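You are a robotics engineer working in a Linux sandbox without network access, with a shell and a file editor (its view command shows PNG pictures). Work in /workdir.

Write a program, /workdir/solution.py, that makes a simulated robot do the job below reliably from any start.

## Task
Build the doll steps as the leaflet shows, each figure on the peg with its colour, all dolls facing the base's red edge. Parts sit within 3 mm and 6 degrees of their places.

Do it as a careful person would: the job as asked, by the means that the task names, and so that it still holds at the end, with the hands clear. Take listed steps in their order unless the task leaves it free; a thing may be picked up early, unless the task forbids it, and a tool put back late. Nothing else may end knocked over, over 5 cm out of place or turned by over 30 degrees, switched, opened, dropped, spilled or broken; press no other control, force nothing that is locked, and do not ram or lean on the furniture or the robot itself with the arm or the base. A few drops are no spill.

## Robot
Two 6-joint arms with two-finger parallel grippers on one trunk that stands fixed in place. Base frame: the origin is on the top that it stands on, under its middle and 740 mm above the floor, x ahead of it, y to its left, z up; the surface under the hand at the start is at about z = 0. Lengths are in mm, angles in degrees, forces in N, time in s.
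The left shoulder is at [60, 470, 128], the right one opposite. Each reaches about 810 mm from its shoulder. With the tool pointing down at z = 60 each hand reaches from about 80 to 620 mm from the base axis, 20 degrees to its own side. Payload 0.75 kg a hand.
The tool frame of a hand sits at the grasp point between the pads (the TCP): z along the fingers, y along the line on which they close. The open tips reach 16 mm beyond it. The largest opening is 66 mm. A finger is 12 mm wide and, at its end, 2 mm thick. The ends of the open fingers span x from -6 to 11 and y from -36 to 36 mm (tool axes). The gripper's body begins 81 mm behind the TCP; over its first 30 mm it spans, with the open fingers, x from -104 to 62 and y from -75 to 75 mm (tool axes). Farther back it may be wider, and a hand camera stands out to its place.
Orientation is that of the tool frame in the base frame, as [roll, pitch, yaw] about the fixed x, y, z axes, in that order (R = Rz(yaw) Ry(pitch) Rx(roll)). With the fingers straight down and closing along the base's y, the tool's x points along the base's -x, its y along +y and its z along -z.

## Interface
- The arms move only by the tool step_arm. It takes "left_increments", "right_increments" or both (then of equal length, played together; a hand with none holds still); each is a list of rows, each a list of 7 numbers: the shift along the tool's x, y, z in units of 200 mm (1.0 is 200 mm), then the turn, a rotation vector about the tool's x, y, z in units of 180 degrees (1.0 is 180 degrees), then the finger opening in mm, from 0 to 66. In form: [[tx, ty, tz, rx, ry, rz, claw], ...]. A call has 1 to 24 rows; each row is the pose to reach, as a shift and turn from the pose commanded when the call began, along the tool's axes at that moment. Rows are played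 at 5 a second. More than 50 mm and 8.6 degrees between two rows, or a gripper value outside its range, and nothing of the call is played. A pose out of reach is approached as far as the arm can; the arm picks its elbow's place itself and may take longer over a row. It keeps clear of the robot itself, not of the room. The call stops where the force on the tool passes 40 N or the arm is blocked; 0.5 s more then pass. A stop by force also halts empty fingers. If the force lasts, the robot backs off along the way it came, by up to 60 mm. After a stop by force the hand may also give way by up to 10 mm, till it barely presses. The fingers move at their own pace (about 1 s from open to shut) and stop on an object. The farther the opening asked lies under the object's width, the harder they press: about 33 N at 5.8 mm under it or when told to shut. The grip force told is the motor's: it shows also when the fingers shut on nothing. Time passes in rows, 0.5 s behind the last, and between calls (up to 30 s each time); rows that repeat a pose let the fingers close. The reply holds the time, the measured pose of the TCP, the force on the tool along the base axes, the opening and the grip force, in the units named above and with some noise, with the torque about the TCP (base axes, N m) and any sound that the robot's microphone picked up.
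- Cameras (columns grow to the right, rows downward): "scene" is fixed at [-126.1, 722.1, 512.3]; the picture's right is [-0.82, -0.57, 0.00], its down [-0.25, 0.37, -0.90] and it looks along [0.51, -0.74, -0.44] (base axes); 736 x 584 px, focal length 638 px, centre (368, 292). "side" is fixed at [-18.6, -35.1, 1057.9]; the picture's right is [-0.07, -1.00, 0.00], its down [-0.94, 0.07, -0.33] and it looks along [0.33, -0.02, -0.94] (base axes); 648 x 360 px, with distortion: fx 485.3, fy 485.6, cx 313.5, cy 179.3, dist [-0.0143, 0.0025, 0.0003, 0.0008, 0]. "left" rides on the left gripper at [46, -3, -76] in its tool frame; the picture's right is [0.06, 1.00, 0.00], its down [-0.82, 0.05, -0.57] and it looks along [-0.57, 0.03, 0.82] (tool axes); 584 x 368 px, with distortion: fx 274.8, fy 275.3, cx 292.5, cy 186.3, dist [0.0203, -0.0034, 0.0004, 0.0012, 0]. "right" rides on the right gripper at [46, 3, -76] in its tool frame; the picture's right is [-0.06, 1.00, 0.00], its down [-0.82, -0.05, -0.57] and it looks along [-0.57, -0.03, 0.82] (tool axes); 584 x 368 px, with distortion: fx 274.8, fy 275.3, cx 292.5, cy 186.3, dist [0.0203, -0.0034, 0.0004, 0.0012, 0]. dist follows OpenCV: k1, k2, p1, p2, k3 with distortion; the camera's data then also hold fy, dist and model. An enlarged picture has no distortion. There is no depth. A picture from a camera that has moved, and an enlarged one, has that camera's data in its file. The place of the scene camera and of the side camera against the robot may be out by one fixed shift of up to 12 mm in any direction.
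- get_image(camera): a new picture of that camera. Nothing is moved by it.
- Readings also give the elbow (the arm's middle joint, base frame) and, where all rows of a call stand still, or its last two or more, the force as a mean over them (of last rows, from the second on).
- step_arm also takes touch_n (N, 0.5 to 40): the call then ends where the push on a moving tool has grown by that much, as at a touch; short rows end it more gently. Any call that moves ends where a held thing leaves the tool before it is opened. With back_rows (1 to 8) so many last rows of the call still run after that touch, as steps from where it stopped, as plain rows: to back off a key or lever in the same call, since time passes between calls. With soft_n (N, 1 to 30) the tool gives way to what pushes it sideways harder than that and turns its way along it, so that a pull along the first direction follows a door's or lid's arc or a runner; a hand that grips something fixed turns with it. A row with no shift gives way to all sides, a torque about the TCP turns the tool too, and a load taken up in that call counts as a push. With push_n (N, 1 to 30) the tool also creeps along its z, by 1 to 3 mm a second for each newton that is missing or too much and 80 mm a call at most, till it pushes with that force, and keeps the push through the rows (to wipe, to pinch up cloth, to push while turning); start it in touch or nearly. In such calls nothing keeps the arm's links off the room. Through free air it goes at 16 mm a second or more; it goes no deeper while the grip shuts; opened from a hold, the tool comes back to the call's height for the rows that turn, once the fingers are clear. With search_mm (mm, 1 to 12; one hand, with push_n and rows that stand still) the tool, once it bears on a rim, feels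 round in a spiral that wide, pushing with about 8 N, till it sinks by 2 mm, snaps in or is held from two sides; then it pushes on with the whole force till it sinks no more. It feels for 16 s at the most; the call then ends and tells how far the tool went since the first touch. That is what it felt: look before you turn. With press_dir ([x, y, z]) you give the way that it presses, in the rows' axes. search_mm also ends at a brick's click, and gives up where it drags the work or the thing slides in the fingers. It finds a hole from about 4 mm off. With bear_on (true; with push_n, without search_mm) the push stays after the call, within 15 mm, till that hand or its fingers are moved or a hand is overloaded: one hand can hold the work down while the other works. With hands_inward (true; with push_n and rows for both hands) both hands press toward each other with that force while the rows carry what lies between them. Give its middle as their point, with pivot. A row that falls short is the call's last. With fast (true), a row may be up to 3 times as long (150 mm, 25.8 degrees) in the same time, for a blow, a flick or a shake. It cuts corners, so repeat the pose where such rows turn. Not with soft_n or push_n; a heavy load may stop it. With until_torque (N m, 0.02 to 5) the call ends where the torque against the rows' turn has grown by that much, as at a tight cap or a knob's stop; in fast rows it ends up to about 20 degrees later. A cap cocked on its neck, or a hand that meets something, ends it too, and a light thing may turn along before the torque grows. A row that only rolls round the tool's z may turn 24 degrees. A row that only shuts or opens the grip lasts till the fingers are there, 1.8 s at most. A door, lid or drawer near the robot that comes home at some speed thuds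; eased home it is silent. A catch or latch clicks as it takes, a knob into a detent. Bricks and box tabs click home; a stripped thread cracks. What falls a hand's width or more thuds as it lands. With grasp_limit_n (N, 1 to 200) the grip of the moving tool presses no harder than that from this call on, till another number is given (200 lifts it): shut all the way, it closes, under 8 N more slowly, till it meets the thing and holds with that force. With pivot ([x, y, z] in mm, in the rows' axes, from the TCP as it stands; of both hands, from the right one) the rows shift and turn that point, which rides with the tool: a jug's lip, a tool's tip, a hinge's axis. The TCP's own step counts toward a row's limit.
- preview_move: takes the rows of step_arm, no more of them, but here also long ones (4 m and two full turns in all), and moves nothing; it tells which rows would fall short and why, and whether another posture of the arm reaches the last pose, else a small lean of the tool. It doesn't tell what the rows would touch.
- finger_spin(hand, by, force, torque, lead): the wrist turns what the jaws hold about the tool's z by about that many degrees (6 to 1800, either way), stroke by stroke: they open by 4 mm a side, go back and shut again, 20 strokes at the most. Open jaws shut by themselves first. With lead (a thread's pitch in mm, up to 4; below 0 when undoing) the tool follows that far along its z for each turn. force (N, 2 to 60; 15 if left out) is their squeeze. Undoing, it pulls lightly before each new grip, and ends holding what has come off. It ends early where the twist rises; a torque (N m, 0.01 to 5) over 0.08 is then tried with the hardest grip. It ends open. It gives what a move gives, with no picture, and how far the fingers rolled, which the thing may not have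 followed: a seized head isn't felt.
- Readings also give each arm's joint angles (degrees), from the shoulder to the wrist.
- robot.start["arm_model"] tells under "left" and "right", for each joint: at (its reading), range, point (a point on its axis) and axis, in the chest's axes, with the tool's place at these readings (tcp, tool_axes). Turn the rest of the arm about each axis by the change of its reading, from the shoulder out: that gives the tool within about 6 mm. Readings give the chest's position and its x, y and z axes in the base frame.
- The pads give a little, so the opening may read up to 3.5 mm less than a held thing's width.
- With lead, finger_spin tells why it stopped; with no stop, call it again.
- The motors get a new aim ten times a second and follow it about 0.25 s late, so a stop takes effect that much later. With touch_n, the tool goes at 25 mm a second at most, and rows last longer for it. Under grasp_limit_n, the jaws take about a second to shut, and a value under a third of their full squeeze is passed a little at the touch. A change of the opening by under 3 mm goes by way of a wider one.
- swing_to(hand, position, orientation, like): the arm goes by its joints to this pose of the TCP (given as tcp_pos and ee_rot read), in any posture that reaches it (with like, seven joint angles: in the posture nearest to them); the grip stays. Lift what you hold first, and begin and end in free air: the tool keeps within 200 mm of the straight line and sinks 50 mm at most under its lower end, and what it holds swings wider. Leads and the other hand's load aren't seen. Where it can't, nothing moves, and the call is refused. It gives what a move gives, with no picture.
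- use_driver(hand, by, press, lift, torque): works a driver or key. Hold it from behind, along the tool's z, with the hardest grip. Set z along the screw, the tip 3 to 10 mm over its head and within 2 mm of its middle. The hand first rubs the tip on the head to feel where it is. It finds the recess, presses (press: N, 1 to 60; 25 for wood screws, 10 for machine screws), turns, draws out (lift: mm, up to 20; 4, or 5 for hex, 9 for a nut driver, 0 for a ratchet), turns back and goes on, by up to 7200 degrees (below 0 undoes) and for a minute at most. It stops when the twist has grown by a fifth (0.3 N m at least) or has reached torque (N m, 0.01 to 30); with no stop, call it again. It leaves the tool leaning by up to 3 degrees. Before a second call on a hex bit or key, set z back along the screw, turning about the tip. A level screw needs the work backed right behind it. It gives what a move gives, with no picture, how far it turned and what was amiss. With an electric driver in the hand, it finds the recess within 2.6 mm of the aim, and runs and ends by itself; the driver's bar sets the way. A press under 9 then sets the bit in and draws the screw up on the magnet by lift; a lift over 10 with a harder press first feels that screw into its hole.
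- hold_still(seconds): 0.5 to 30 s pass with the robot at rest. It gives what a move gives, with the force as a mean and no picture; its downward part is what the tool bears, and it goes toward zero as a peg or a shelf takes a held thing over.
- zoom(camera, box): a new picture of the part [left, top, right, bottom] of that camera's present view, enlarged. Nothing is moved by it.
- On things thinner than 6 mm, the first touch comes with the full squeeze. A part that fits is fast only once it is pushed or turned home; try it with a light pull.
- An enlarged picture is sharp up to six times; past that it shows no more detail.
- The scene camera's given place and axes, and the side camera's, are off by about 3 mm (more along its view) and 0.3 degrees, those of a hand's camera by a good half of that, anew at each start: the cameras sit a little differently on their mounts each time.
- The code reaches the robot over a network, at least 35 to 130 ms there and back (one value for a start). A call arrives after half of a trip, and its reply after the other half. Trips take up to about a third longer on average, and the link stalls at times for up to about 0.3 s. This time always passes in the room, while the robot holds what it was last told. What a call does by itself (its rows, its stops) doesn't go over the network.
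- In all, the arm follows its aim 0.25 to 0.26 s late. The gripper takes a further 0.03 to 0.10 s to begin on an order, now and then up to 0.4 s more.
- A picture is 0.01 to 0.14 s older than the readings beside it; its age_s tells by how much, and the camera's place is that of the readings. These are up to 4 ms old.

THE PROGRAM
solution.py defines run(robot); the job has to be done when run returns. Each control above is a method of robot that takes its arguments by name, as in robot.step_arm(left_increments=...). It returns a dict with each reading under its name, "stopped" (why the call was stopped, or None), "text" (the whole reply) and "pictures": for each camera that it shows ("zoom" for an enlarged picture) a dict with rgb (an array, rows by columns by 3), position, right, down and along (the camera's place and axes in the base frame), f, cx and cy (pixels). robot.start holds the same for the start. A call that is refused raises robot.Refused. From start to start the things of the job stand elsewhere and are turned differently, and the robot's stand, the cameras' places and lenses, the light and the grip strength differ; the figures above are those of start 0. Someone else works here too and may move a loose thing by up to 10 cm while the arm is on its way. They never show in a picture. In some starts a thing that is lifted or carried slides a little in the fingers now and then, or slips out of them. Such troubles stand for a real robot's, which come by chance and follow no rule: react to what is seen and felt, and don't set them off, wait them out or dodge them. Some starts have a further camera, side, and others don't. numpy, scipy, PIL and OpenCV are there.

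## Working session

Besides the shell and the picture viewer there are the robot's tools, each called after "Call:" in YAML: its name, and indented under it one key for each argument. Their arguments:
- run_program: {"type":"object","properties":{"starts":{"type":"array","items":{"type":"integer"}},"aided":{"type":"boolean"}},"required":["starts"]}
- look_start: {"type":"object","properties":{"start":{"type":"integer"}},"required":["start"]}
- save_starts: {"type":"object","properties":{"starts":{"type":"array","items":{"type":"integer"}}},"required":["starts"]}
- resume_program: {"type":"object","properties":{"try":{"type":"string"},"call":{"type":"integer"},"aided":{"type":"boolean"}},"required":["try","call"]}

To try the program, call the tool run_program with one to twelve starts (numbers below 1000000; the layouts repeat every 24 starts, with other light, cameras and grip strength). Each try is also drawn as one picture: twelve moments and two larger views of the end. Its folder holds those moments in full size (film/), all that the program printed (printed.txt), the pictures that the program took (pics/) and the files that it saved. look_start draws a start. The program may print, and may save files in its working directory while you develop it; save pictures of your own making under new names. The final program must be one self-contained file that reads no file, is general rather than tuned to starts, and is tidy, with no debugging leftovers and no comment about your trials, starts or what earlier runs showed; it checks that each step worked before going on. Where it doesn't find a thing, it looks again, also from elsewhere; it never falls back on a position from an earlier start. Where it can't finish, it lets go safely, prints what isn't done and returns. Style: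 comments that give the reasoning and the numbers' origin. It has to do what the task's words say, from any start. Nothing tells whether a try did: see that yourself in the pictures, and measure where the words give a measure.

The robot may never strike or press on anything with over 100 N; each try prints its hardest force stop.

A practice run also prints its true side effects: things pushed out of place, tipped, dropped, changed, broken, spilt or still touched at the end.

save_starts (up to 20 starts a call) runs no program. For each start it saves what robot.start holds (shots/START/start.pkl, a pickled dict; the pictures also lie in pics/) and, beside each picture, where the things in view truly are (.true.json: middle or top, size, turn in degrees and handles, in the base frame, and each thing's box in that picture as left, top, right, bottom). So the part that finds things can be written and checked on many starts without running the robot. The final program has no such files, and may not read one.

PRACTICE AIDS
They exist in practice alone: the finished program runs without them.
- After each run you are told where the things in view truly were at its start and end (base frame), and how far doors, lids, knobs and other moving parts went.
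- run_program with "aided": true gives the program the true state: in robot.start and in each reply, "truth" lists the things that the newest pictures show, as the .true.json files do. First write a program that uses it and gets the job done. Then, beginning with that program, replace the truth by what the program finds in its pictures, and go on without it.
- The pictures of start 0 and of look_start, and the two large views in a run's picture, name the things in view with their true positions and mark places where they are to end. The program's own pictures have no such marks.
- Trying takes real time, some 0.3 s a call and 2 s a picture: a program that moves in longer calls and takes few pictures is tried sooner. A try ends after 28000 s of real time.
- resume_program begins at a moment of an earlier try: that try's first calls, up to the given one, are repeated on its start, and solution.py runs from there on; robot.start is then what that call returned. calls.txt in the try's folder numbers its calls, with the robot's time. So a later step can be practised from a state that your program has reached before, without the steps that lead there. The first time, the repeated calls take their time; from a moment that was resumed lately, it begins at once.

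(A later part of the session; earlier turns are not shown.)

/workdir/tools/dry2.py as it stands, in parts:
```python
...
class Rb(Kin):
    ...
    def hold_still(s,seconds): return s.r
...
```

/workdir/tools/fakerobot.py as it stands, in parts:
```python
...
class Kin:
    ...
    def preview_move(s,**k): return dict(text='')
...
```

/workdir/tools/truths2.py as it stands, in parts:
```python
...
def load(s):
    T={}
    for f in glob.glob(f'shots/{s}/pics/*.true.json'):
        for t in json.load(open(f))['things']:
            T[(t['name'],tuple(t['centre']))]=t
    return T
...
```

View /workdir/view/a.png

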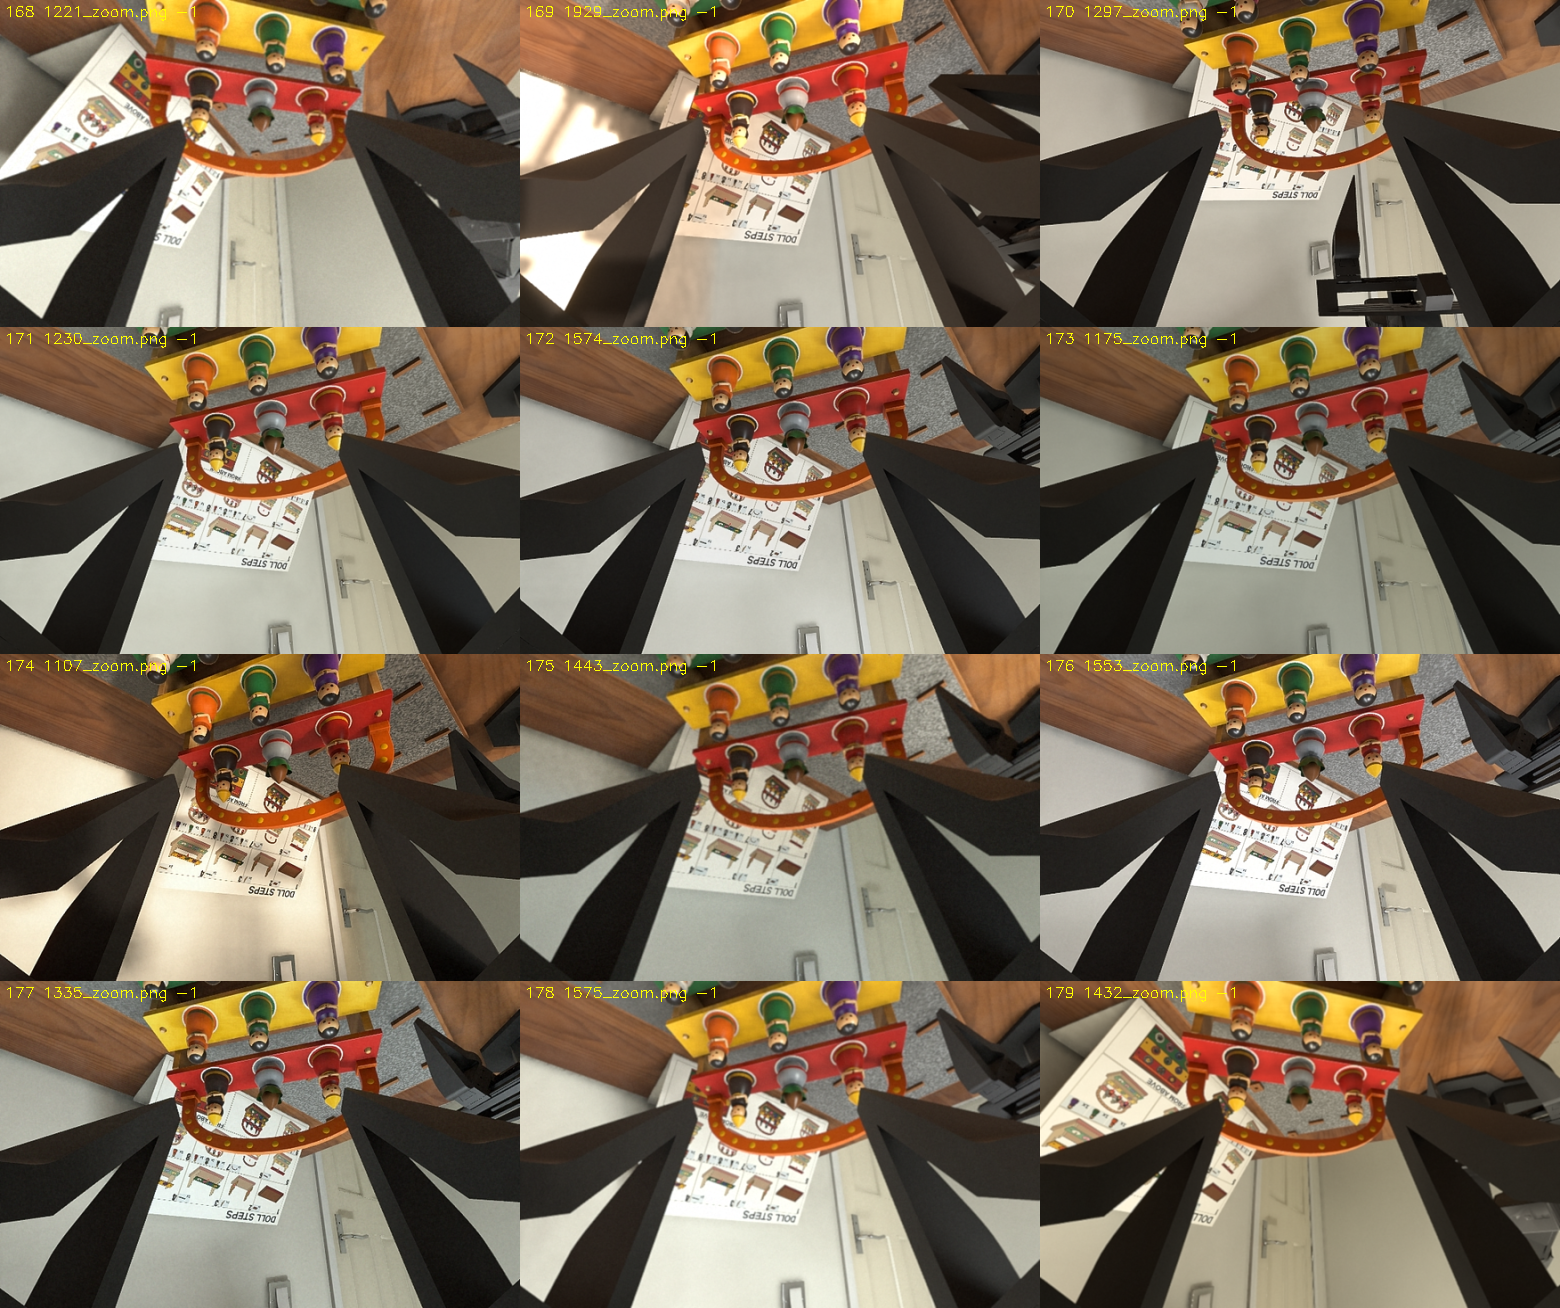

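View /workdir/runs/037_start175/film.png

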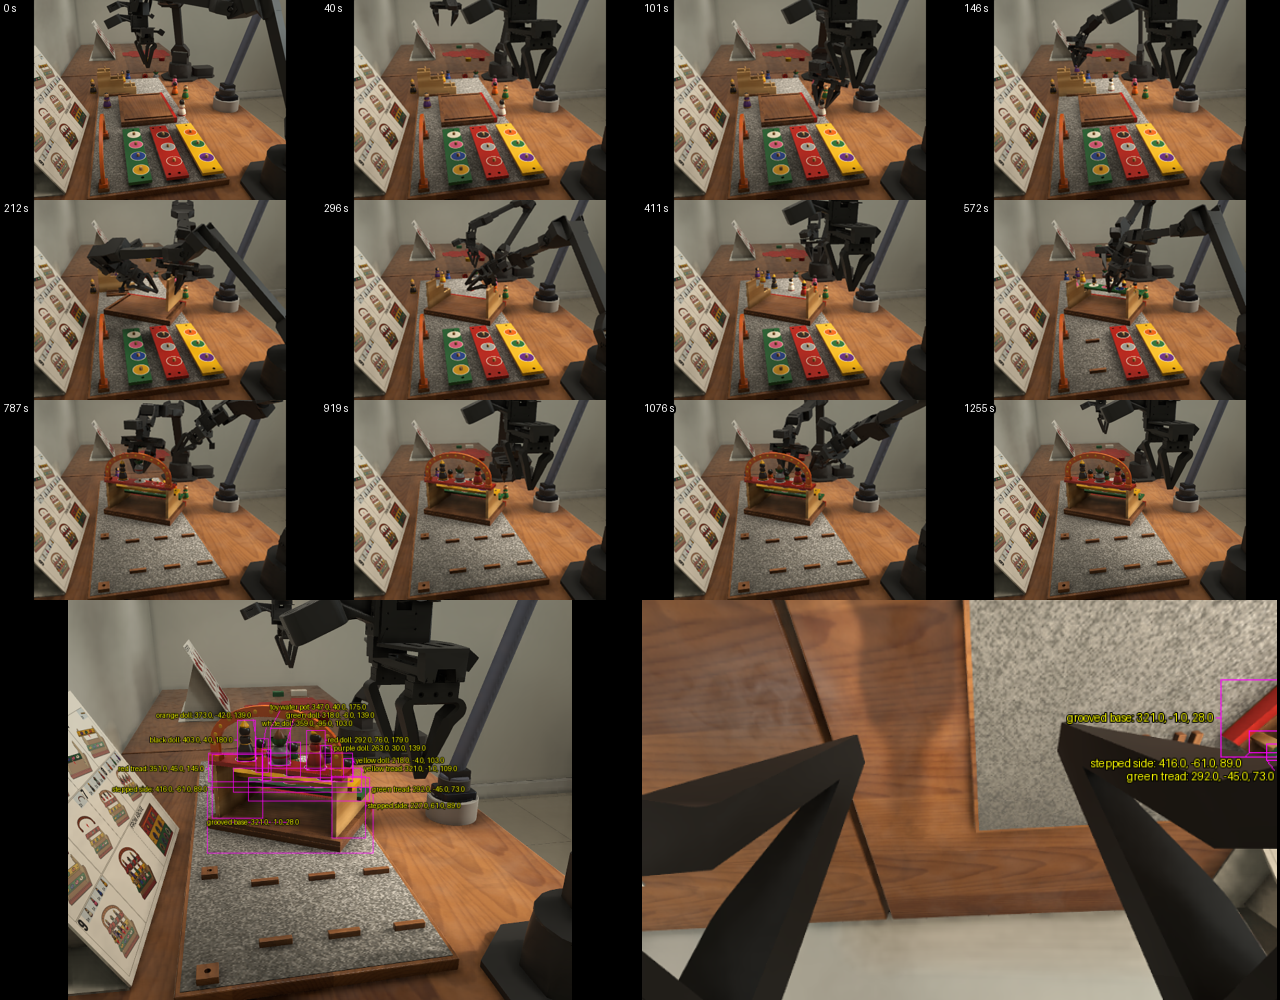

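View /workdir/runs/037_start171/film.png

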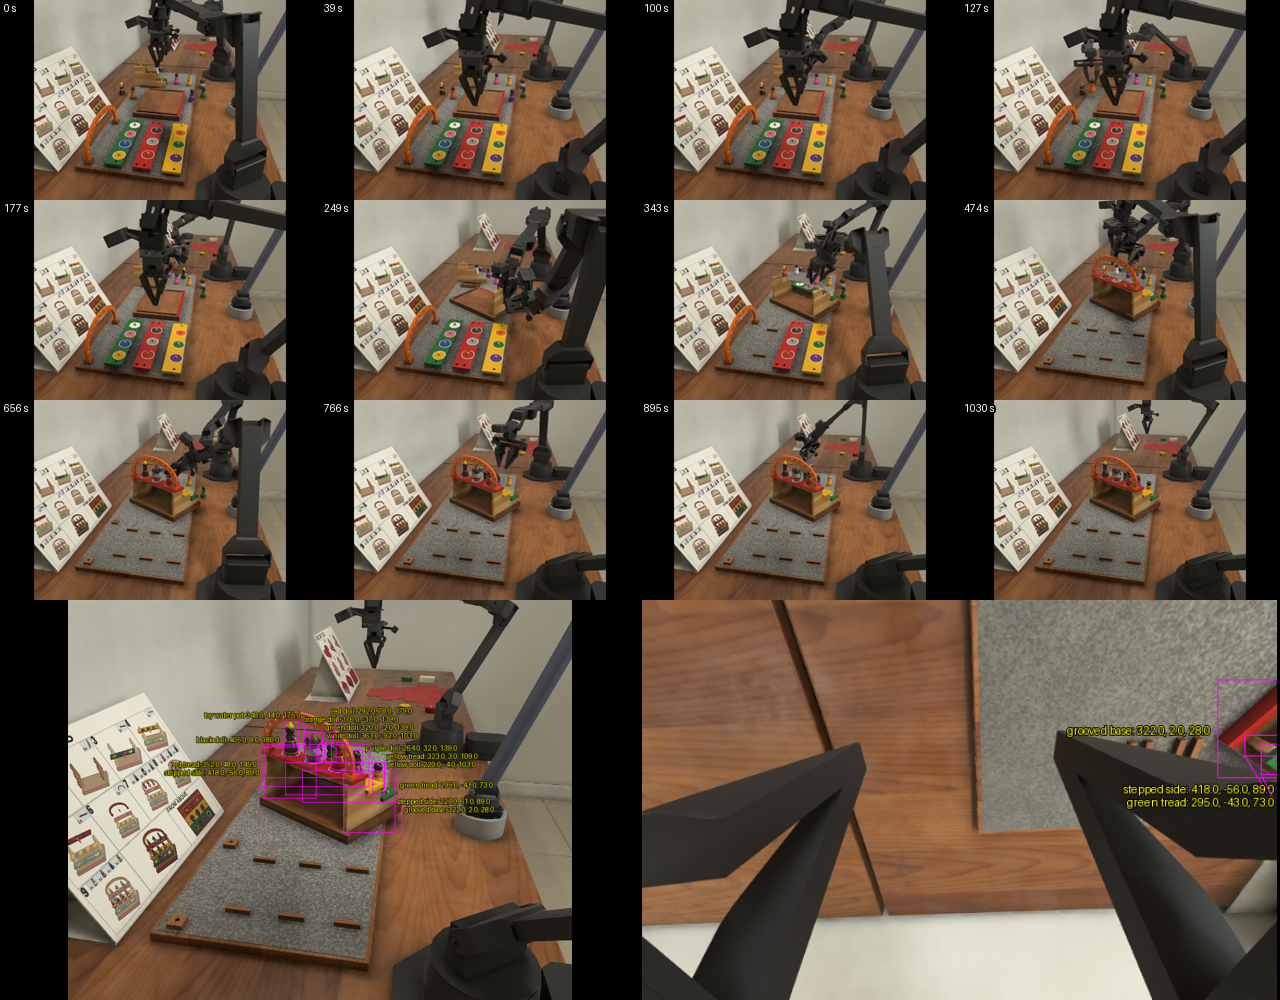

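```bash
cd /workdir; cat runs/037_start171/printed.txt | cut -c1-200; awk '$2>640 && $2<800' runs/037_start171/calls.txt | awk '{print $1,$2,$4,$5,$6,$7,$8}' | cut -c1-80 | tr '\n' ';' | cut -c1-6000; echo; python3 - <<'E'
import json,glob,numpy as np
fs=sorted(glob.glob('runs/037_start171/pics/*.json'),key=lambda f:int(f.split('/')[-1].split('_')[0]))
print(json.load(open(fs[-1])))
for f in fs:
    n=int(f.split('/')[-1].split('_')[0])
    if 730<n<900:
        j=json.load(open(f)); print(n,np.round(j['position']),np.round(j['along'],2),round(j['f']),end=' | ')
E
```

```text
Trying again, as the left arm fell short of its aim.
The purple doll goes in with one camera on it.
The white doll goes in with one camera on it.
The pink doll goes in with one camera on it.
The blue doll goes in with one camera on it.
The yellow doll goes in with one camera on it.
The doll steps are built.
726 641.4 step_arm    ;727 641.4 zoom    ;728 641.5 zoom    ;729 642.3 preview_move    ;730 643.9 step_arm    ;731 643.9 preview_move    ;732 645.1 step_arm    ;733 645.1 zoom    ;734 645.2 zoom    ;735 647.1 step_arm    ;736 647.1 preview_move    ;737 649.1 step_arm    ;738 649.2 zoom    ;739 649.2 zoom    ;740 649.9 zoom    ;741 651.4 preview_move    ;742 655.7 step_arm    ;743 655.8 zoom    ;744 656.2 zoom    ;745 658.1 swing_to    ;746 658.3 preview_move    ;747 663.7 step_arm    ;748 663.8 preview_move    ;749 666.4 step_arm    ;750 666.4 zoom    ;751 666.7 preview_move    ;752 666.8 preview_move    ;753 668.4 step_arm    ;754 668.4 preview_move    ;755 669.8 step_arm    ;756 669.8 zoom    ;757 671.3 step_arm    ;758 672.0 step_arm    ;759 672.1 preview_move    ;760 674.3 step_arm    ;761 674.3 zoom    ;762 674.6 zoom    ;763 675.0 preview_move    ;764 678.6 step_arm    ;765 681.3 preview_move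    ;766 686.7 step_arm    ;767 686.8 zoom    ;768 686.8 zoom    ;769 687.9 preview_move    ;770 689.3 step_arm    ;771 689.4 zoom    ;772 689.4 zoom    ;773 690.4 preview_move    ;774 691.2 step_arm    ;775 691.2 preview_move    ;776 692.0 step_arm    ;777 692.1 zoom    ;778 692.1 zoom    ;779 693.1 preview_move    ;780 694.7 step_arm    ;781 694.8 preview_move    ;782 696.1 step_arm    ;783 696.2 zoom    ;784 696.3 zoom    ;785 698.4 step_arm    ;786 698.4 preview_move    ;787 700.6 step_arm    ;788 700.7 zoom    ;789 700.7 zoom    ;790 701.7 zoom    ;791 703.5 swing_to    ;792 703.6 preview_move    ;793 706.5 step_arm    ;794 706.6 zoom    ;795 706.8 preview_move    ;796 706.9 preview_move    ;797 708.4 step_arm    ;798 708.5 preview_move    ;799 709.9 step_arm    ;800 709.9 zoom    ;801 710.1 preview_move    ;802 710.9 step_arm    ;803 712.1 step_arm    ;804 712.9 step_arm    ;805 712.9 preview_move    ;806 715.1 step_arm    ;807 715.2 zoom    ;808 715.4 zoom    ;809 717.2 preview_move    ;810 722.9 step_arm    ;811 723.7 swing_to    ;812 725.2 hold_still    ;813 726.0 step_arm    ;814 726.0 preview_move    ;815 727.6 step_arm    ;816 728.3 preview_move    ;817 729.5 step_arm    ;818 729.5 zoom    ;819 729.7 preview_move    ;820 731.1 step_arm    ;821 731.1 preview_move    ;822 732.5 step_arm    ;823 733.5 step_arm    ;824 733.5 preview_move    ;825 735.7 step_arm    ;826 735.8 zoom    ;827 736.7 preview_move    ;828 737.8 step_arm    ;829 737.9 zoom    ;830 738.1 zoom    ;831 739.7 swing_to    ;832 739.8 preview_move    ;833 741.2 step_arm    ;834 741.2 zoom    ;835 741.4 preview_move    ;836 741.5 preview_move    ;837 743.0 step_arm    ;838 743.1 preview_move    ;839 744.5 step_arm    ;840 744.5 zoom    ;841 745.9 step_arm    ;842 746.6 step_arm    ;843 746.7 preview_move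    ;844 748.9 step_arm    ;845 748.9 zoom    ;846 749.2 zoom    ;847 749.6 preview_move    ;848 754.8 step_arm    ;849 756.5 preview_move    ;850 756.7 preview_move    ;851 756.9 preview_move    ;852 757.1 preview_move    ;853 757.2 preview_move    ;854 757.3 zoom    ;855 757.4 zoom    ;856 757.9 preview_move    ;857 759.2 step_arm    ;858 759.3 zoom    ;859 759.4 zoom    ;860 759.8 preview_move    ;861 761.4 step_arm    ;862 761.5 preview_move    ;863 762.8 step_arm    ;864 762.9 zoom    ;865 763.0 zoom    ;866 764.3 step_arm    ;867 764.4 preview_move    ;868 766.4 step_arm    ;869 766.4 zoom    ;870 766.5 zoom    ;871 766.9 zoom    ;872 768.2 preview_move    ;873 773.0 step_arm    ;874 773.0 zoom    ;875 773.2 zoom    ;876 774.8 swing_to    ;877 774.9 preview_move    ;878 778.9 step_arm    ;879 779.0 zoom    ;880 779.3 preview_move    ;881 779.3 preview_move    ;882 780.9 step_arm    ;883 781.0 preview_move    ;884 782.3 step_arm    ;885 782.4 zoom    ;886 783.5 step_arm    ;887 784.3 step_arm    ;888 784.3 preview_move    ;889 786.5 step_arm    ;890 786.6 zoom    ;891 786.8 zoom    ;892 787.3 preview_move    ;893 792.1 step_arm    ;894 797.4 preview_move    ;895 797.6 preview_move    ;896 797.8 preview_move    ;897 798.0 preview_move    ;898 798.1 zoom    ;899 798.1 zoom    ;900 798.6 preview_move    ;

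{'position': [191.8, -119.0, 352.5], 'right': [-0.6884, 0.7252, -0.0107], 'down': [0.2776, 0.2771, 0.9199], 'along': [0.6701, 0.6303, -0.3921], 'f': 279.8, 'cx': 293.4, 'cy': 187.9, 'age_s': 0.031}
739 [251.  20. 244.] [ 0.46  0.73 -0.5 ] 280 | 740 [164. 210. 251.] [ 0.73 -0.67 -0.13] 1102 | 744 [163. 210. 251.] [ 0.73 -0.67 -0.13] 280 | 745 [239.   1. 295.] [ 0.47  0.73 -0.5 ] 280 | 746 [239.   1. 295.] [ 0.47  0.73 -0.5 ] 585 | 751 [ 244. -504.  149.] [ 0.86 -0.17 -0.48] 280 | 757 [ 268. -506.   98.] [ 0.86 -0.16 -0.48] 280 | 762 [ 267. -506.  132.] [ 0.86 -0.17 -0.48] 280 | 763 [ 267. -506.  132.] [ 0.86 -0.17 -0.48] 431 | 768 [332. -96. 234.] [ 0.51  0.71 -0.49] 280 | 769 [223.  13. 165.] [ 0.98 -0.19  0.08] 743 | 772 [332. -94. 220.] [ 0.51  0.71 -0.49] 280 | 773 [223.  12. 166.] [ 0.98 -0.19  0.08] 968 | 778 [332. -94. 205.] [ 0.51  0.71 -0.49] 280 | 779 [224.  12. 166.] [ 0.98 -0.19  0.09] 1102 | 783 [224.  12. 166.] [ 0.98 -0.19  0.09] 280 | 784 [ 319. -115.  254.] [ 0.51  0.71 -0.49] 280 | 785 [ 319. -115.  254.] [ 0.51  0.71 -0.49] 610 | 789 [ 154. -250.  161.] [ 0.02  0.91 -0.42] 280 | 790 [ 154. -250.  160.] [ 0.02  0.91 -0.42] 754 | 796 [  70. -192.  146.] [ 0.7   0.54 -0.47] 280 | 802 [  91. -178.   98.] [ 0.69  0.54 -0.47] 280 | 807 [  91. -179.  133.] [ 0.69  0.54 -0.47] 280 | 808 [  91. -179.  133.] [ 0.69  0.54 -0.47] 436 | 813 [277. -65. 236.] [ 0.48  0.73 -0.48] 280 | 814 [151. 103. 175.] [ 0.9  -0.43  0.09] 885 | 817 [276. -62. 225.] [ 0.48  0.73 -0.48] 280 | 818 [150. 104. 175.] [ 0.9  -0.43  0.09] 1102 | 824 [276. -64. 220.] [ 0.48  0.74 -0.47] 280 | 825 [150. 104. 174.] [ 0.9  -0.43  0.09] 1102 | 830 [276. -62. 207.] [ 0.48  0.73 -0.48] 280 | 831 [150. 104. 174.] [ 0.9  -0.43  0.08] 1102 | 835 [150. 104. 173.] [ 0.9  -0.43  0.08] 280 | 836 [264. -81.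 251.] [ 0.48  0.73 -0.49] 280 | 837 [264. -81. 252.] [ 0.48  0.73 -0.49] 618 | 841 [ 266. -370.  166.] [ 0.79  0.37 -0.48] 280 | 847 [ 287. -358.  116.] [ 0.79  0.38 -0.48] 280 | 854 [ 287. -360.  150.] [ 0.79  0.37 -0.48] 280 | 855 [ 287. -360.  150.] [ 0.79  0.37 -0.48] 435 | 866 [ 288. -357.  144.] [ 0.8   0.36 -0.47] 280 | 874 [ 265. -368.  163.] [ 0.8   0.37 -0.47] 280 | 877 [ 278. -374.  151.] [ 0.8   0.44 -0.41] 280 | 878 [ 278. -374.  151.] [ 0.8   0.44 -0.41] 666 | 882 [ 267. -367.  166.] [ 0.8   0.36 -0.48] 280 | 888 [ 286. -356.  116.] [ 0.8   0.36 -0.48] 280 | 893 [ 287. -356.  150.] [ 0.8   0.36 -0.48] 280 | 894 [ 287. -356.  150.] [ 0.8   0.36 -0.48] 436 | 
```

```bash
cd /workdir; sed -n 312,540p solution.py
```

```text
# --------------------------------------------------------------------------------------
# The arms. Link lengths and joint ranges are those of robot.start["arm_model"]; the
# ranges are drawn in by a few degrees, so that the soft joints never lean on a stop.
# --------------------------------------------------------------------------------------
UPPER, BEND, FORE, HAND = np.hypot(300, 59.55), np.arctan2(59.55, 300), 300.0, 199.7
LOWEST = np.array([-170, -100, 22, -170, 12, -170]) * DEG
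HIGHEST = np.array([170, 67, 165, 170, 123, 170]) * DEG
OPEN = 66.0
# What may be wrong between the readings and the camera: six joint zeros, the camera's
# seat, the joints' give under their load (per N m), and the seat of the whole arm.
ARM_SPREAD = np.r_[np.full(6, 3 * DEG), spread(0.4, 0.2), np.array([0, 0.3, 0.5, 1, 1, 1]) * DEG,
                   spread(1.5, 0.2)]
# How far each joint comes to rest from its aim, by friction and sag, and how much more per N m of
# its load: after it has turned toward lower angles, and after it has turned toward higher ones.
LAG = np.array([[[0.11, 0.35, 0.3, 0.16, 0.21, 0.14], [0, 0.205, 0.17, 0.6, 0.3, 0]],
                [[-0.16, -0.15, 0, -0.1, -0.14, -0.19], [0, 0.055, 0, 0.6, 0.3, 0]]]) * DEG
# A joint that rests farther from its aim than this is blocked; the wrist is the softest.
GIVE = np.array([3, 3, 3, 4.5, 4.5, 6]) * DEG
# The hand as balls (x, y, z, radius) in the tool frame; a finger's y counts from its pad.
FINGER = np.array([(x, r, z, r) for z, r, xs in (
    (14.5, 1.5, (-2, 3, 8)), (8, 2.7, (-3.5, 3, 9.5)), (-1, 4.5, (-4.5, 3, 10.5)), (-13, 6.7, (-6, 12)),
    (-27, 9.5, (-8.5, 14.5)), (-45, 12.5, (-12, 18)), (-65, 12.5, (-9, 15))) for x in xs])
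PALM = np.array([(x, y, -91, 17) for x in (-9, 19) for y in (-61, -37, -12, 12, 37, 61)]
                + [(50, 0, -86, 17)] + [(x, 0, -124, 29) for x in (-40, -65, -91)]
                + [(0, 0, z, 42) for z in (-135, -170, -205)], float)
# T is the tool's pose in the part's frame; width is what the shut fingers should read, and they
# come down opened to opening. A round part is first thought of as turned by spin about its axis.
Grasp = namedtuple("Grasp", "cost T width opening spin", defaults=[0.0])


class Trouble(Exception):
    """A step did not go as planned; the caller looks again and tries anew."""


class NoWay(Trouble):
    """A move could not be planned, so it was not made."""


def read_pose(reply, name):
    turn = Rotation.from_euler("xyz", reply[name + "_ee_rot"], degrees=True)
    return pose(turn.as_matrix(), reply[name + "_tcp_pos"])


def hand_balls(width):
    finger = FINGER + [0, width / 2, 0, 0]
    return np.vstack([finger, finger * [1, -1, 1, 1], PALM])


@cache
def guard_shape():
    """Where the robot's own guard stops a hand, as preview_move tells it: by the trunk and the arms' feet."""
    s = Shape().box(BLACK, (-200, 10), (-300, 300), (0, 1000))
    for y in (-470, 470):
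        s.disc(BLACK, 66, y, 0, 85, 109).disc(BLACK, 66, y, 85, 113, 63)
    return s.done()


class Arm:
    """One arm. q holds the joints as read and aim the joints as last commanded.

    hand is the tool frame as a Body: where the readings put it once the arm's errors are
    allowed for, corrected by rest, what the latest picture showed beyond that.
    """

    def __init__(self, robot, name):
        self.robot, self.name = robot, name
        self.shoulder = np.array([60, 470.0 if name == "left" else -470.0, 128])
        self.errors, self.rest = np.zeros(len(ARM_SPREAD)), np.eye(4)
        self.way, self.urge = np.zeros(6, int), np.zeros(6)
        self.hand, self.grip = Body(name, None, np.eye(4)), OPEN
        self.held, self.held_width = None, 0.0
        self.take(robot.start)
        self.aim = self.q

    @property
    def grasp(self):
        """How the hand really holds its part, as last measured."""
        return Grasp(0, inv(self.held.local), self.held_width, self.held_width + 12)

    def take(self, reply):
        self.reading = read_pose(reply, self.name)
        self.q = self.joints(self.reading)
        self.width = reply[self.name + "_grip_width"]
        self.hand.local = self.tool(self.q)
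        return reply

    def links(self, q):
        """The frames of the upper arm at the shoulder, the forearm at the elbow, and the tool."""
        waist = rot_z(q[0])
        upper = pose(waist @ rot_y(q[1] + BEND), self.shoulder)
        fore = pose(waist @ rot_y(q[1] + q[2]), self.shoulder + UPPER * upper[:3, 2])
        R = fore[:3, :3] @ rot_z(q[3]) @ rot_y(q[4]) @ rot_z(q[5])
        return upper, fore, pose(R, fore[:3, 3] + FORE * fore[:3, 2] + HAND * R[:, 2])

    def joints(self, T):
        """The joints that read as this pose, elbow up; out of reach, the arm is stretched."""
        w = T[:3, 3] - HAND * T[:3, 2] - self.shoulder
        bend = np.arccos(np.clip((w @ w - UPPER ** 2 - FORE ** 2) / (2 * UPPER * FORE), -1, 1))
        lean = np.arctan2(np.hypot(w[0], w[1]), w[2]) - np.arctan2(FORE * np.sin(bend), UPPER + FORE * np.cos(bend))
        waist = np.arctan2(w[1], w[0])
        M = (rot_z(waist) @ rot_y(lean + bend)).T @ T[:3, :3]
        return np.array([waist, lean - BEND, bend + BEND, np.arctan2(M[1, 2], M[0, 2]),
                         np.arccos(np.clip(M[2, 2], -1, 1)), np.arctan2(M[2, 1], -M[2, 0])])

    def load(self, q):
        """The weight's torque on each joint in N m, for links of 0.8, 0.7 and 0.9 kg."""
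        upper, fore, tool = self.links(q)
        elbow, wrist = fore[:3, 3], tool[:3, 3] - HAND * tool[:3, 2]
        hand = 0.9 * (tool[:3, :3] @ [-8, 0, 75.0])
        at_elbow = hand + 1.25 * (wrist - elbow)
        at_shoulder = at_elbow + 2.0 * (elbow - self.shoulder)
        pitch = fore[:3, :3] @ rot_z(q[3])[:, 1]
        pairs = ((upper[:, 1], at_shoulder), (fore[:, 1], at_elbow), (fore[:, 2], hand), (pitch, hand),
                 (tool[:, 2], hand))
        return 9.81e-3 * np.array([0] + [axis[1] * m[0] - axis[0] * m[1] for axis, m in pairs])

    def lag(self, q, way=0):
        """Reading less aim, for joints that last turned down (-1), up (1) or are left alone (0)."""
        down, up = LAG[:, 0] + LAG[:, 1] * self.load(q)
        return (down + up) / 2 + way * (up - down) / 2

    def seat(self, errors):
        return shift(*self.shoulder) @ small(errors[18:24]) @ shift(*-self.shoulder)

    def true(self, q, errors):
        """Where the fingers are at these readings, if the arm has these errors."""
        return self.seat(errors) @ self.links(q + errors[:6] + errors[12:18] * self.load(q))[2]

    def tool(self, q):
        return self.true(q, self.errors) @ self.rest

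    def solve(self, T, spare=0.0):
        """The readings that put the fingers at T; None unless each joint has spare degrees left."""
        e = self.errors
        real = self.joints(inv(self.seat(e)) @ T @ inv(self.rest))
        q = real - e[:6]
        if np.any(q < LOWEST - 0.1) or np.any(q > HIGHEST + 0.1) or real[2] < BEND + 5 * DEG:
            return None
        for _ in range(2):
            q = real - e[:6] - e[12:18] * self.load(q)
        return q if np.all((q > LOWEST + spare * DEG) & (q < HIGHEST - spare * DEG)) else None

    def balls(self, q, width):
        """Balls (x, y, z, radius) round the hand, the forearm and the upper arm."""
        upper, fore, _ = self.links(q + self.errors[:6])
        hand = hand_balls(width)
        along = np.array([[0, 0, z] for z in (50, 100, 150, 200, 250, 300)])
        links = np.vstack([apply(fore, along - [0, 0, 50]), apply(upper, along[2:])])
        return np.vstack([np.c_[apply(self.tool(q), hand[:, :3]), hand[:, 3]], np.c_[links, np.full(10, 37)]])

    def leeway(self, q, width):
        """The hand's room from the guard, which goes by the readings."""
        hand = hand_balls(width)
        return np.min(guard_shape().distance(apply(self.links(q)[2], hand[:, :3])) - hand[:, 3])

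    def rows(self, aims):
        """Joint aims as rows of poses, each relative to the present command, if the robot can play them.

        Its guard would cut a move short without a word, and all later rows would then be off.
        """
        origin = inv(self.links(self.aim)[2])
        rows = [[*(six(origin @ self.links(q)[2]) / np.repeat([200, np.pi], 3)).tolist(), self.grip] for q in aims]
        rows = {self.name + "_increments": rows}
        text = self.robot.preview_move(**rows)["text"] if np.any(np.not_equal(aims, self.aim)) else ""
        if "fall short" in text:
            raise NoWay(f"the {self.name} arm is not allowed there")
        return rows

    def play(self, aims, grip=None):
        """Takes the command through these joint aims, in calls of 24 rows at the most."""
        self.grip = self.grip if grip is None else float(np.clip(grip, 0, OPEN))
        steps = []
        for a, b in zip([self.aim, *aims], aims):
            # A row may move 50 mm and turn 8.6 degrees.
            mm, degrees = gap(self.links(a)[2], self.links(b)[2])
            steps += list(np.linspace(a, b, int(max(mm / 46, degrees / 8)) + 2)[1:])
        for first in range(0, len(steps), 24):
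            part = steps[first:first + 24]
            try:
                reply = self.take(self.robot.step_arm(**self.rows(part)))
            except self.robot.Refused as refusal:
                raise Trouble(f"a move of the {self.name} arm was refused: {refusal}") from None
            self.aim = part[-1]
            if reply["stopped"] or np.any(abs(self.q - self.aim - self.lag(self.q)) > GIVE):
                self.sync()
                raise Trouble(f"the {self.name} arm {reply['stopped'] or 'fell short of its aim'}")

    def sync(self):
        """After a stop the robot's command is unknown; a swing to where the arm is sets it anew."""
        self.aim = self.q - self.lag(self.q)
        T = self.links(self.aim)[2]
        try:
            self.take(self.robot.swing_to(
                hand=self.name, position=T[:3, 3].tolist(),
                orientation=Rotation.from_matrix(T[:3, :3]).as_euler("xyz", degrees=True).tolist()))
        except self.robot.Refused as refusal:
            print(f"The {self.name} arm goes on from its readings: {refusal}")

    def follow(self, path, grip=None):
        """Takes the joints through these readings, aiming past each by its lag."""
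        aims, self.way, self.urge = [], np.zeros(6, int), np.zeros(6)
        for last, q in zip([self.q, *path], path):
            self.way = np.where(abs(q - last) > 0.01 * DEG, np.sign(q - last), self.way).astype(int)
            aims.append(q - self.lag(q, self.way))
        self.play(aims, grip)

    def nudge(self, goal, slack):
        """One small correction toward these readings.

        A joint within its slack is aimed at the middle of its friction, so that it sticks.
        One that has not followed the last aim is urged harder.
        """
        off = goal - self.q
        way = (np.sign(off) * (abs(off) > slack)).astype(int)
        self.urge = np.clip(self.urge + 0.6 * off, -DEG, DEG) * (way == self.way) * abs(way)
        self.way = way
        self.play([np.where(way, goal, self.q) - self.lag(goal, way) + self.urge])


class View:
    """One picture. mount is the camera's pose on the hand, a Body, that carries it."""

    def __init__(self, picture, hand, mount):
        self.rgb = np.asarray(picture["rgb"], np.float32)
        self.f, self.c = picture["f"], np.array([picture["cx"], picture["cy"]]) - 0.5
        self.size = np.array(self.rgb.shape[1::-1])
        self.hand, self.mount = hand, mount
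        self.free, self.gain = np.ones(self.rgb.shape[:2], bool), np.ones(3)
```

```bash
cd /workdir; cmp solution.py tools/clean_036.py && echo same; cat > solution.py <<'E'
import numpy as np
def run(robot):
    print(robot.start["text"])
    for cam in ("scene", "left", "right", "side"):
        try:
            robot.get_image(camera=cam)
        except robot.Refused as e:
            print(cam, e)
    r = robot.hold_still(seconds=1)
    print(r["text"])
    for row in ([0.05,0,0,0,0,0,66],[-0.05,0,0,0,0,0,66],[0,0.05,0,0,0,0,66],[0,-0.05,0,0,0,0,66],[0,0,0.05,0,0,0,66],[0,0,-0.05,0,0,0,66]):
        print(row, robot.preview_move(left_increments=[row])["text"])
E
sed -n 1232,1470p tools/clean_036.py
```

```text
same
class Bench:
    """What stands where, and the moves that keep clear of it."""

    def __init__(self, robot):
        self.arms = self.left, self.right = Arm(robot, "left"), Arm(robot, "right")
        self.room, self.tray = Body("room", room_shape(), np.eye(4)), Body("tray", tray_shape(), np.eye(4))
        self.eyes = Eyes(robot, self.arms, self.tray)
        # Things can be seen and hit; a fog is only a space in which something unseen may stand.
        self.things, self.fog = [], []
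        self.rng = np.random.default_rng(0)

    def other(self, arm):
        return self.arms[arm is self.left]

    def balls(self, arm, q, width):
        balls = arm.balls(q, width)
        if arm.held:
            load = arm.held.shape.balls
            balls = np.vstack([balls, np.c_[apply(arm.tool(q) @ arm.held.local, load[:, :3]), load[:, 3]]])
        return balls

    def room_for(self, balls, ignore=()):
        """Each ball's distance from the nearest thing that stands about, up to 40 mm."""
        points, radius = balls[..., :3].reshape(-1, 3), balls[..., 3].ravel()
        least = np.full(len(points), 40.0)
        for body in [self.room, *self.things, *self.fog]:
            if body not in ignore:
                p = apply(inv(body.T), points)
                beyond = np.maximum(body.shape.lo - p, p - body.shape.hi).max(1)
                i = np.flatnonzero(beyond - radius < least)
                if len(i):
                    least[i] = np.minimum(least[i], body.shape.distance(p[i]) - radius[i])
        return least.reshape(balls.shape[:-1])

    def apart(self, arm, balls):
        """Each ball's distance from the other arm, less 15 mm for both arms' errors and the robot's guard."""
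        other = self.other(arm)
        theirs = other.balls(other.q, other.width)
        nearest = (cdist(balls[..., :3].reshape(-1, 3), theirs[:, :3]) - theirs[:, 3]).min(1)
        return nearest.reshape(balls.shape[:-1]) - balls[..., 3] - 15

    def clearance(self, arm, path, width):
        """For each set of readings, how far the arm and its load keep from everything else."""
        balls = np.array([self.balls(arm, q, width) for q in path])
        room = np.minimum(self.room_for(balls, [arm.held]), self.apart(arm, balls)).min(1)
        return np.minimum(room, [arm.leeway(q, width) for q in path])

    def reach(self, arm, poses, width, ignore=()):
        """The empty hand's least clearance over these poses; far below zero if one is out of reach.

        Only the fingertips are placed to a millimetre, so all else counts as 3 mm thicker.
        """
        path = []
        for T in poses:
            path.append(arm.solve(T, spare=3))
            if path[-1] is None or np.max(abs(path[-1] - path[0])) > 60 * DEG:
                return -100.0
        balls = np.array([arm.balls(q, width) for q in path])
        room = np.min(self.room_for(balls, ignore) - 3 * (balls[..., 3] > 3))
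        return min(room, *(arm.leeway(q, width) for q in path))

    def route(self, arm, goal, width):
        """Readings to pass on the way to the goal: straight, over the top, or by a random detour."""
        ends = np.array([arm.q, goal])
        at_ends = self.clearance(arm, ends, width)
        if at_ends[1] < 0:
            raise NoWay(f"no room for the {arm.name} arm")

        def steps(change):
            """A change of the joints, in steps that move the hand by 12 mm at the most."""
            return np.linalg.norm(change * [1, 1, 0.8, 0.4, 0.4, 0.25], axis=-1) / (1.2 * DEG)

        def clear(stops, margin):
            path = np.vstack([np.linspace(a, b, int(steps(b - a)) + 2)[1:] for a, b in zip(stops, stops[1:])])
            # Near an end that is itself tight, less room will do.
            need = np.minimum(margin, np.min(at_ends - 2 + margin / 12 * steps(path[:, None] - ends), 1))
            return all(np.all(self.clearance(arm, path[k::6], width) >= need[k::6])
                       for k in (3, 0, 5, 1, 4, 2) if k < len(path))

        def above(q, height):
            for back in (0, 0.5, 1):
                T = arm.tool(q)
                inward = unit(arm.shoulder - T[:3, 3]) * [1, 1, 0] * back * height
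                raised = arm.solve(shift(*inward) @ shift(0, 0, height) @ T)
                if raised is not None and np.max(abs(raised - q)) < 70 * DEG:
                    return raised
            return q

        def detour(margin):
            """Grows a tree of free moves from each end, mostly upward, till the two can be joined."""
            trees = [[ends[0]]], [[goal]]
            for k in range(160):
                aim = ends[0] + self.rng.uniform() * (goal - ends[0])
                aim += self.rng.normal([0, -20, 5, 0, 0, 0], [20, 20, 25, 30, 25, 50]) * DEG
                aim = np.clip(aim, LOWEST, HIGHEST)
                way = min(trees[k % 2], key=lambda w: steps(w[-1] - aim))
                way = [*way, way[-1] + (aim - way[-1]) * min(1, self.rng.uniform(5, 25) / steps(aim - way[-1]))]
                if clear(way[-2:], margin):
                    trees[k % 2].append(way)
                    back = min(trees[1 - k % 2], key=lambda w: steps(w[-1] - way[-1]))
                    if clear([way[-1], back[-1]], margin):
                        return (way + back[::-1])[::-1 if k % 2 else 1]
            return None

        for margin in (22, 11):
            for heights in ((0, 0), (40, 40), (100, 30), (30, 100), (110, 110), (190, 60), (60, 190), (190, 190)):
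                stops = [ends[0], *(above(q, h) for q, h in zip(ends, heights) if h), goal]
                if clear(stops, margin):
                    return stops[1:]
            stops = detour(margin)
            if stops:
                for k in range(len(stops) - 2, 0, -1):
                    if clear([stops[k - 1], stops[k + 1]], margin):
                        del stops[k]
                return stops[1:]
        raise NoWay(f"no clear way for the {arm.name} arm")

    def park(self, arm, pushy=True):
        self.travel(arm, down((270, arm.shoulder[1] * 0.92, 270)), OPEN, pushy)

    def make_room(self, arm, T):
        """Sends the other arm away if it is near where this one is going to work."""
        q = arm.solve(T)
        if q is not None and not self.other(arm).held and self.apart(arm, self.balls(arm, q, OPEN)).min() < 15:
            self.park(self.other(arm))

    def travel(self, arm, T, grip=None, pushy=True):
        """A free move to the tool pose T; if pushy, the other arm makes way when it has to."""
        arm.rest = np.eye(4)
        goal = arm.solve(T)
        if goal is None:
            raise NoWay(f"out of the {arm.name} arm's reach")
        width, other = arm.width if grip is None else max(arm.width, grip), self.other(arm)
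        try:
            stops = self.route(arm, goal, width)
        except NoWay:
            if not pushy or other.held:
                raise
            self.park(other, False)
            stops = self.route(arm, goal, width)
        path = []
        for a, b in zip([arm.q, *stops], stops):
            fine = np.linspace(a, b, 13)
            poses = [arm.links(q)[2] for q in fine]
            rows = np.cumsum([0] + [max(np.divide(gap(A, B), (38, 7))) + 1e-9 for A, B in zip(poses, poses[1:])])
            # Short rows at both ends of a leg ease the hand off and in, and keep corners tight.
            n = int(rows[-1] + 2)
            share = np.cumsum(np.minimum(np.minimum(np.arange(n), np.arange(n)[::-1]) + 0.4, 1))
            path += [a + (b - a) * s for s in np.interp(share / share[-1] * rows[-1], rows, np.linspace(0, 1, 13))]
        arm.follow([*path, goal], grip)

    def course(self, arm, goals, step):
        """The readings along straight moves through these tool poses, step mm apart."""
        poses = []
        for A, B in zip([arm.hand.T, *goals], goals):
            n = int(max(np.divide(gap(A, B), (step, step / 4)))) + 1
            poses += [between(A, B, (k + 1) / n) for k in range(n)]
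        path = [arm.solve(T) for T in poses]
        if any(q is None for q in path) or np.max(abs(np.diff([arm.q, *path], axis=0))) > 25 * DEG:
            raise NoWay(f"out of the {arm.name} arm's reach")
        return path

    def line(self, arm, *goals, step=12.0, within=None):
        """Straight moves through these tool poses, step mm a row; in free air, to within so many mm."""
        path = self.course(arm, goals, step)
        arm.follow([*path, path[-1]])
        if within:
            self.settle(arm, goals[-1], np.zeros((1, 3)), within, within)

    def stiff(self, arm, goal, marks):
        """Readings that put the marks (tool frame) where the goal has them, with the wrist left still.

        The wrist sticks and slips by half a degree, 2 mm at the fingers, so fine moves are left to
        the three large joints. With two marks, the last joint sets the heading.
        """
        q = arm.solve(goal)
        if q is None:
            raise NoWay(f"out of the {arm.name} arm's reach")
        joints, middle = [0, 1, 2, 5][:2 + len(marks)], marks.mean(0)
        q = np.where(abs(q - arm.q) < 0.6 * DEG, arm.q, q)

        def miss(q):
            T = arm.tool(q)
            return np.r_[apply(T, middle) - apply(goal, middle), yaw_of(T @ inv(goal))][:len(joints)]

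        for _ in range(2):
            now = miss(q)
            J = np.array([miss(q + 1e-5 * np.eye(6)[j]) - now for j in joints]).T / 1e-5
            q[joints] -= np.linalg.solve(J, now)
        return q

    def settle(self, arm, goal, marks, across, up, hover=0.0):
        """Brings the marks to within across mm sideways and up mm in height of their places.

        With hover, the shoulder stays so many mm short, and turning it alone ends the way.
        """
        for attempt in range(10):
            q = self.stiff(arm, goal, marks)
            lever = np.linalg.norm((goal[:3, 3] - arm.shoulder)[:2])
            off = apply(arm.tool(np.r_[arm.q[0], q[1], arm.q[2:]]), marks) - apply(goal, marks)
            q[1] -= hover / lever
            high = (apply(arm.hand.T, marks) - apply(goal, marks))[:, 2].mean() - hover
            # A stubborn joint is not worth more than a few tries, so the demand eases.
            ease = max(1, attempt / 4)
            if np.linalg.norm(off[:, :2], axis=1).max() < across * ease and abs(high) < up * ease:
                break
            arm.nudge(q, np.r_[0.5 * across / lever, 0.6 * up / lever, min(across, up) / 500, 0.01, 0.01, across / 200])

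    def face(self, arm, points, distances, tilts, prefer=None, ignore=()):
        """Moves the open hand to a near place from which its camera sees the most of these points.

        The fingers fill much of the picture, so the points are aimed at the band above the tips.
        prefer gives an extra cost for a heading (radians). Returns the heading chosen.
        """
        view = self.eyes.view(arm, {"rgb": np.zeros((372, 584, 3)), "f": 280.0, "cx": 293, "cy": 188}, OPEN, False)
        other = self.other(arm)
        theirs = other.balls(other.q, other.width)
        middle, options = points.mean(0), []
        for heading, tilt, distance in product(range(-180, 180, 15), tilts, distances):
            T = down(middle, heading, tilt) @ shift(*(distance * np.array([0.2, 0, -0.98]) - view.mount[:3, 3]))
            q = arm.solve(T, spare=4)
            room = -1 if q is None else self.clearance(arm, [q], OPEN)[0]
            if room < 18:
                continue
            camera = T @ view.mount
            eye = camera[:3, 3]
            rays, far = unit(points - eye), np.linalg.norm(points - eye, axis=1)
            seen = view.usable(view.project(apply(inv(camera), points)))
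            seen &= cast([b for b in self.things if b not in ignore], eye, rays)[0] > far - 8
            along = np.clip((theirs[:, :3] - eye) @ rays.T, 0, far)
            passing = np.linalg.norm(eye + along[..., None] * rays - theirs[:, None, :3], axis=2)
            seen &= np.all(passing > theirs[:, 3:] + 4, axis=0)
            cost = 8 * (1 - seen.mean()) + distance / 100 + 0.4 * np.max(abs(q - arm.q)) + max(30 - room, 0) / 20
            if seen.any():
                options.append((cost + (prefer(heading * DEG) if prefer else 0), T, heading))
        for _, T, heading in sorted(options, key=lambda o: o[0])[:5]:
            with suppress(NoWay):
                self.travel(arm, T, OPEN, False)
                return heading * DEG
```

Call:
resume_program:
  try: "037_start171"
  call: 810

```text
start 171: the program ran to its end; ended at 725 s after 11 calls; force stops 0; side effects: doll purple is still touched; picture: runs/038_start171/film.png
truly, at the start (base frame, mm): grooved base middle [335.0, 8.0, 28.0], turned -90.0 degrees; stepped side middle [428.0, -177.0, 78.0], turned -90.0 degrees; stepped side middle [428.0, -232.0, 78.0], turned -90.0 degrees; green tread middle [400.0, 303.0, 35.0], turned -90.0 degrees; yellow doll middle [231.0, -236.0, 48.0], turned -177.0 degrees; blue doll middle [431.0, -487.0, 12.0], turned 175.0 degrees; pink doll middle [299.0, -246.0, 48.0], turned 9.0 degrees; white doll middle [433.0, -374.0, 48.0], turned 53.0 degrees; yellow tread middle [232.0, 303.0, 35.0], turned -90.0 degrees; purple doll middle [206.0, -49.0, 48.0], turned 8.0 degrees; green doll middle [154.0, -136.0, 30.0], turned -54.0 degrees; orange doll middle [474.0, -28.0, 48.0], turned 52.0 degrees; red tread middle [316.0,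 303.0, 35.0], turned -90.0 degrees; red doll middle [494.0, -321.0, 53.0], turned 147.0 degrees; toy water pot middle [161.0, -254.0, 30.0], turned -39.0 degrees; black doll middle [553.0, -95.0, 35.0], turned 154.0 degrees
truly, at the end (base frame, mm): grooved base middle [322.0, 2.0, 28.0], turned -32.0 degrees; stepped side middle [227.0, 61.0, 89.0], turned -32.0 degrees; stepped side middle [418.0, -56.0, 89.0], turned -32.0 degrees; green tread middle [294.0, -44.0, 73.0], turned -32.0 degrees; yellow doll middle [231.0, -236.0, 48.0], turned -177.0 degrees; blue doll middle [431.0, -487.0, 12.0], turned 175.0 degrees; pink doll middle [299.0, -246.0, 48.0], turned 9.0 degrees; white doll middle [434.0, -374.0, 48.0], turned 53.0 degrees; yellow tread middle [323.0, 3.0, 109.0], turned -32.0 degrees; purple doll middle [356.0, -329.0, 85.0], turned -65.0 degrees; green doll middle [319.0, -2.0, 139.0], turned -33.0 degrees; orange doll middle [376.0, -37.0, 139.0], turned -33.0 degrees; red tread middle [351.0, 48.0, 145.0], turned -32.0 degrees; red doll middle [292.0, 77.0, 180.0], turned -32.0 degrees; toy water pot middle [348.0, 44.0, 175.0], turned -26.0 degrees; black doll middle [405.0, 8.0, 180.0], turned -32.0 degrees
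time: 722.9
left_tcp_pos: [249.8, 450.3, 569.2]
left_ee_rot: [-109.9, 46.4, -112.1]
left_contact_force: [-1.2, 1.4, 0.5]
left_wrist_torque: [-0.04, 0.0, -0.09]
left_grip_width: 65.6
left_grasp_force: 0.1
left_joint angles: [62.2, -47.8, 0.0, 83.8, -53.3, 82.0, 70.9]
left_elbow: [-25.0, 631.0, 373.9]
right_tcp_pos: [355.7, -326.5, 104.8]
right_ee_rot: [-177.3, 26.3, -150.0]
right_contact_force: [1.5, 0.8, -1.4]
right_wrist_torque: [0.05, 0.02, 0.02]
right_grip_width: 19.2
right_grasp_force: 32.7
right_joint angles: [26.6, -15.0, 0.0, 134.9, -2.1, 33.8, -1.4]
right_elbow: [42.1, -479.0, 433.1]
left joints allow a turn about the tool's z of: [250.0, -160.0]
chest position: [-0.2, -0.0, 128.1]
chest axes: [[1.0, 0.0, 0.0], [0.0, 1.0, 0.0], [0.0, 0.0, 1.0]]
time: 724.7
left_tcp_pos: [250.1, 449.6, 568.8]
left_ee_rot: [-110.0, 46.5, -112.3]
left_contact_force: [-0.5, 1.3, 0.6]
left_mean force: [-0.53, 0.82, 0.13]
left_wrist_torque: [-0.02, -0.02, -0.1]
left_grip_width: 65.6
left_grasp_force: 0.0
left_joint angles: [62.8, -47.8, 0.0, 83.9, -53.7, 82.2, 71.0]
left_elbow: [-22.9, 631.9, 373.9]
right_tcp_pos: [355.8, -326.4, 105.1]
right_ee_rot: [-177.3, 26.3, -150.0]
right_contact_force: [1.1, 0.1, -1.8]
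right_mean force: [1.4, 0.08, -1.56]
right_wrist_torque: [0.03, 0.04, -0.01]
right_grip_width: 19.2
right_grasp_force: 33.1
right_joint angles: [26.6, -15.0, 0.0, 134.9, -2.1, 33.8, -1.4]
right_elbow: [42.1, -479.0, 433.1]
chest position: [-0.2, -0.0, 128.1]
chest axes: [[1.0, 0.0, 0.0], [0.0, 1.0, 0.0], [0.0, 0.0, 1.0]]
[0.05, 0, 0, 0, 0, 0, 66] left hand would fall short: row 1 (row 1: the arm can't take that pose from this posture; short by 10.0 mm and 0.0 degrees; another posture of the arm reaches the last pose)
[-0.05, 0, 0, 0, 0, 0, 66] left hand would fall short: row 1 (row 1: the arm can't take that pose from this posture; short by 8.0 mm and 0.0 degrees; another posture of the arm reaches the last pose)
[0, 0.05, 0, 0, 0, 0, 66] every row is in reach
[0, -0.05, 0, 0, 0, 0, 66] every row is in reach
[0, 0, 0.05, 0, 0, 0, 66] every row is in reach
[0, 0, -0.05, 0, 0, 0, 66] every row is in reach
```

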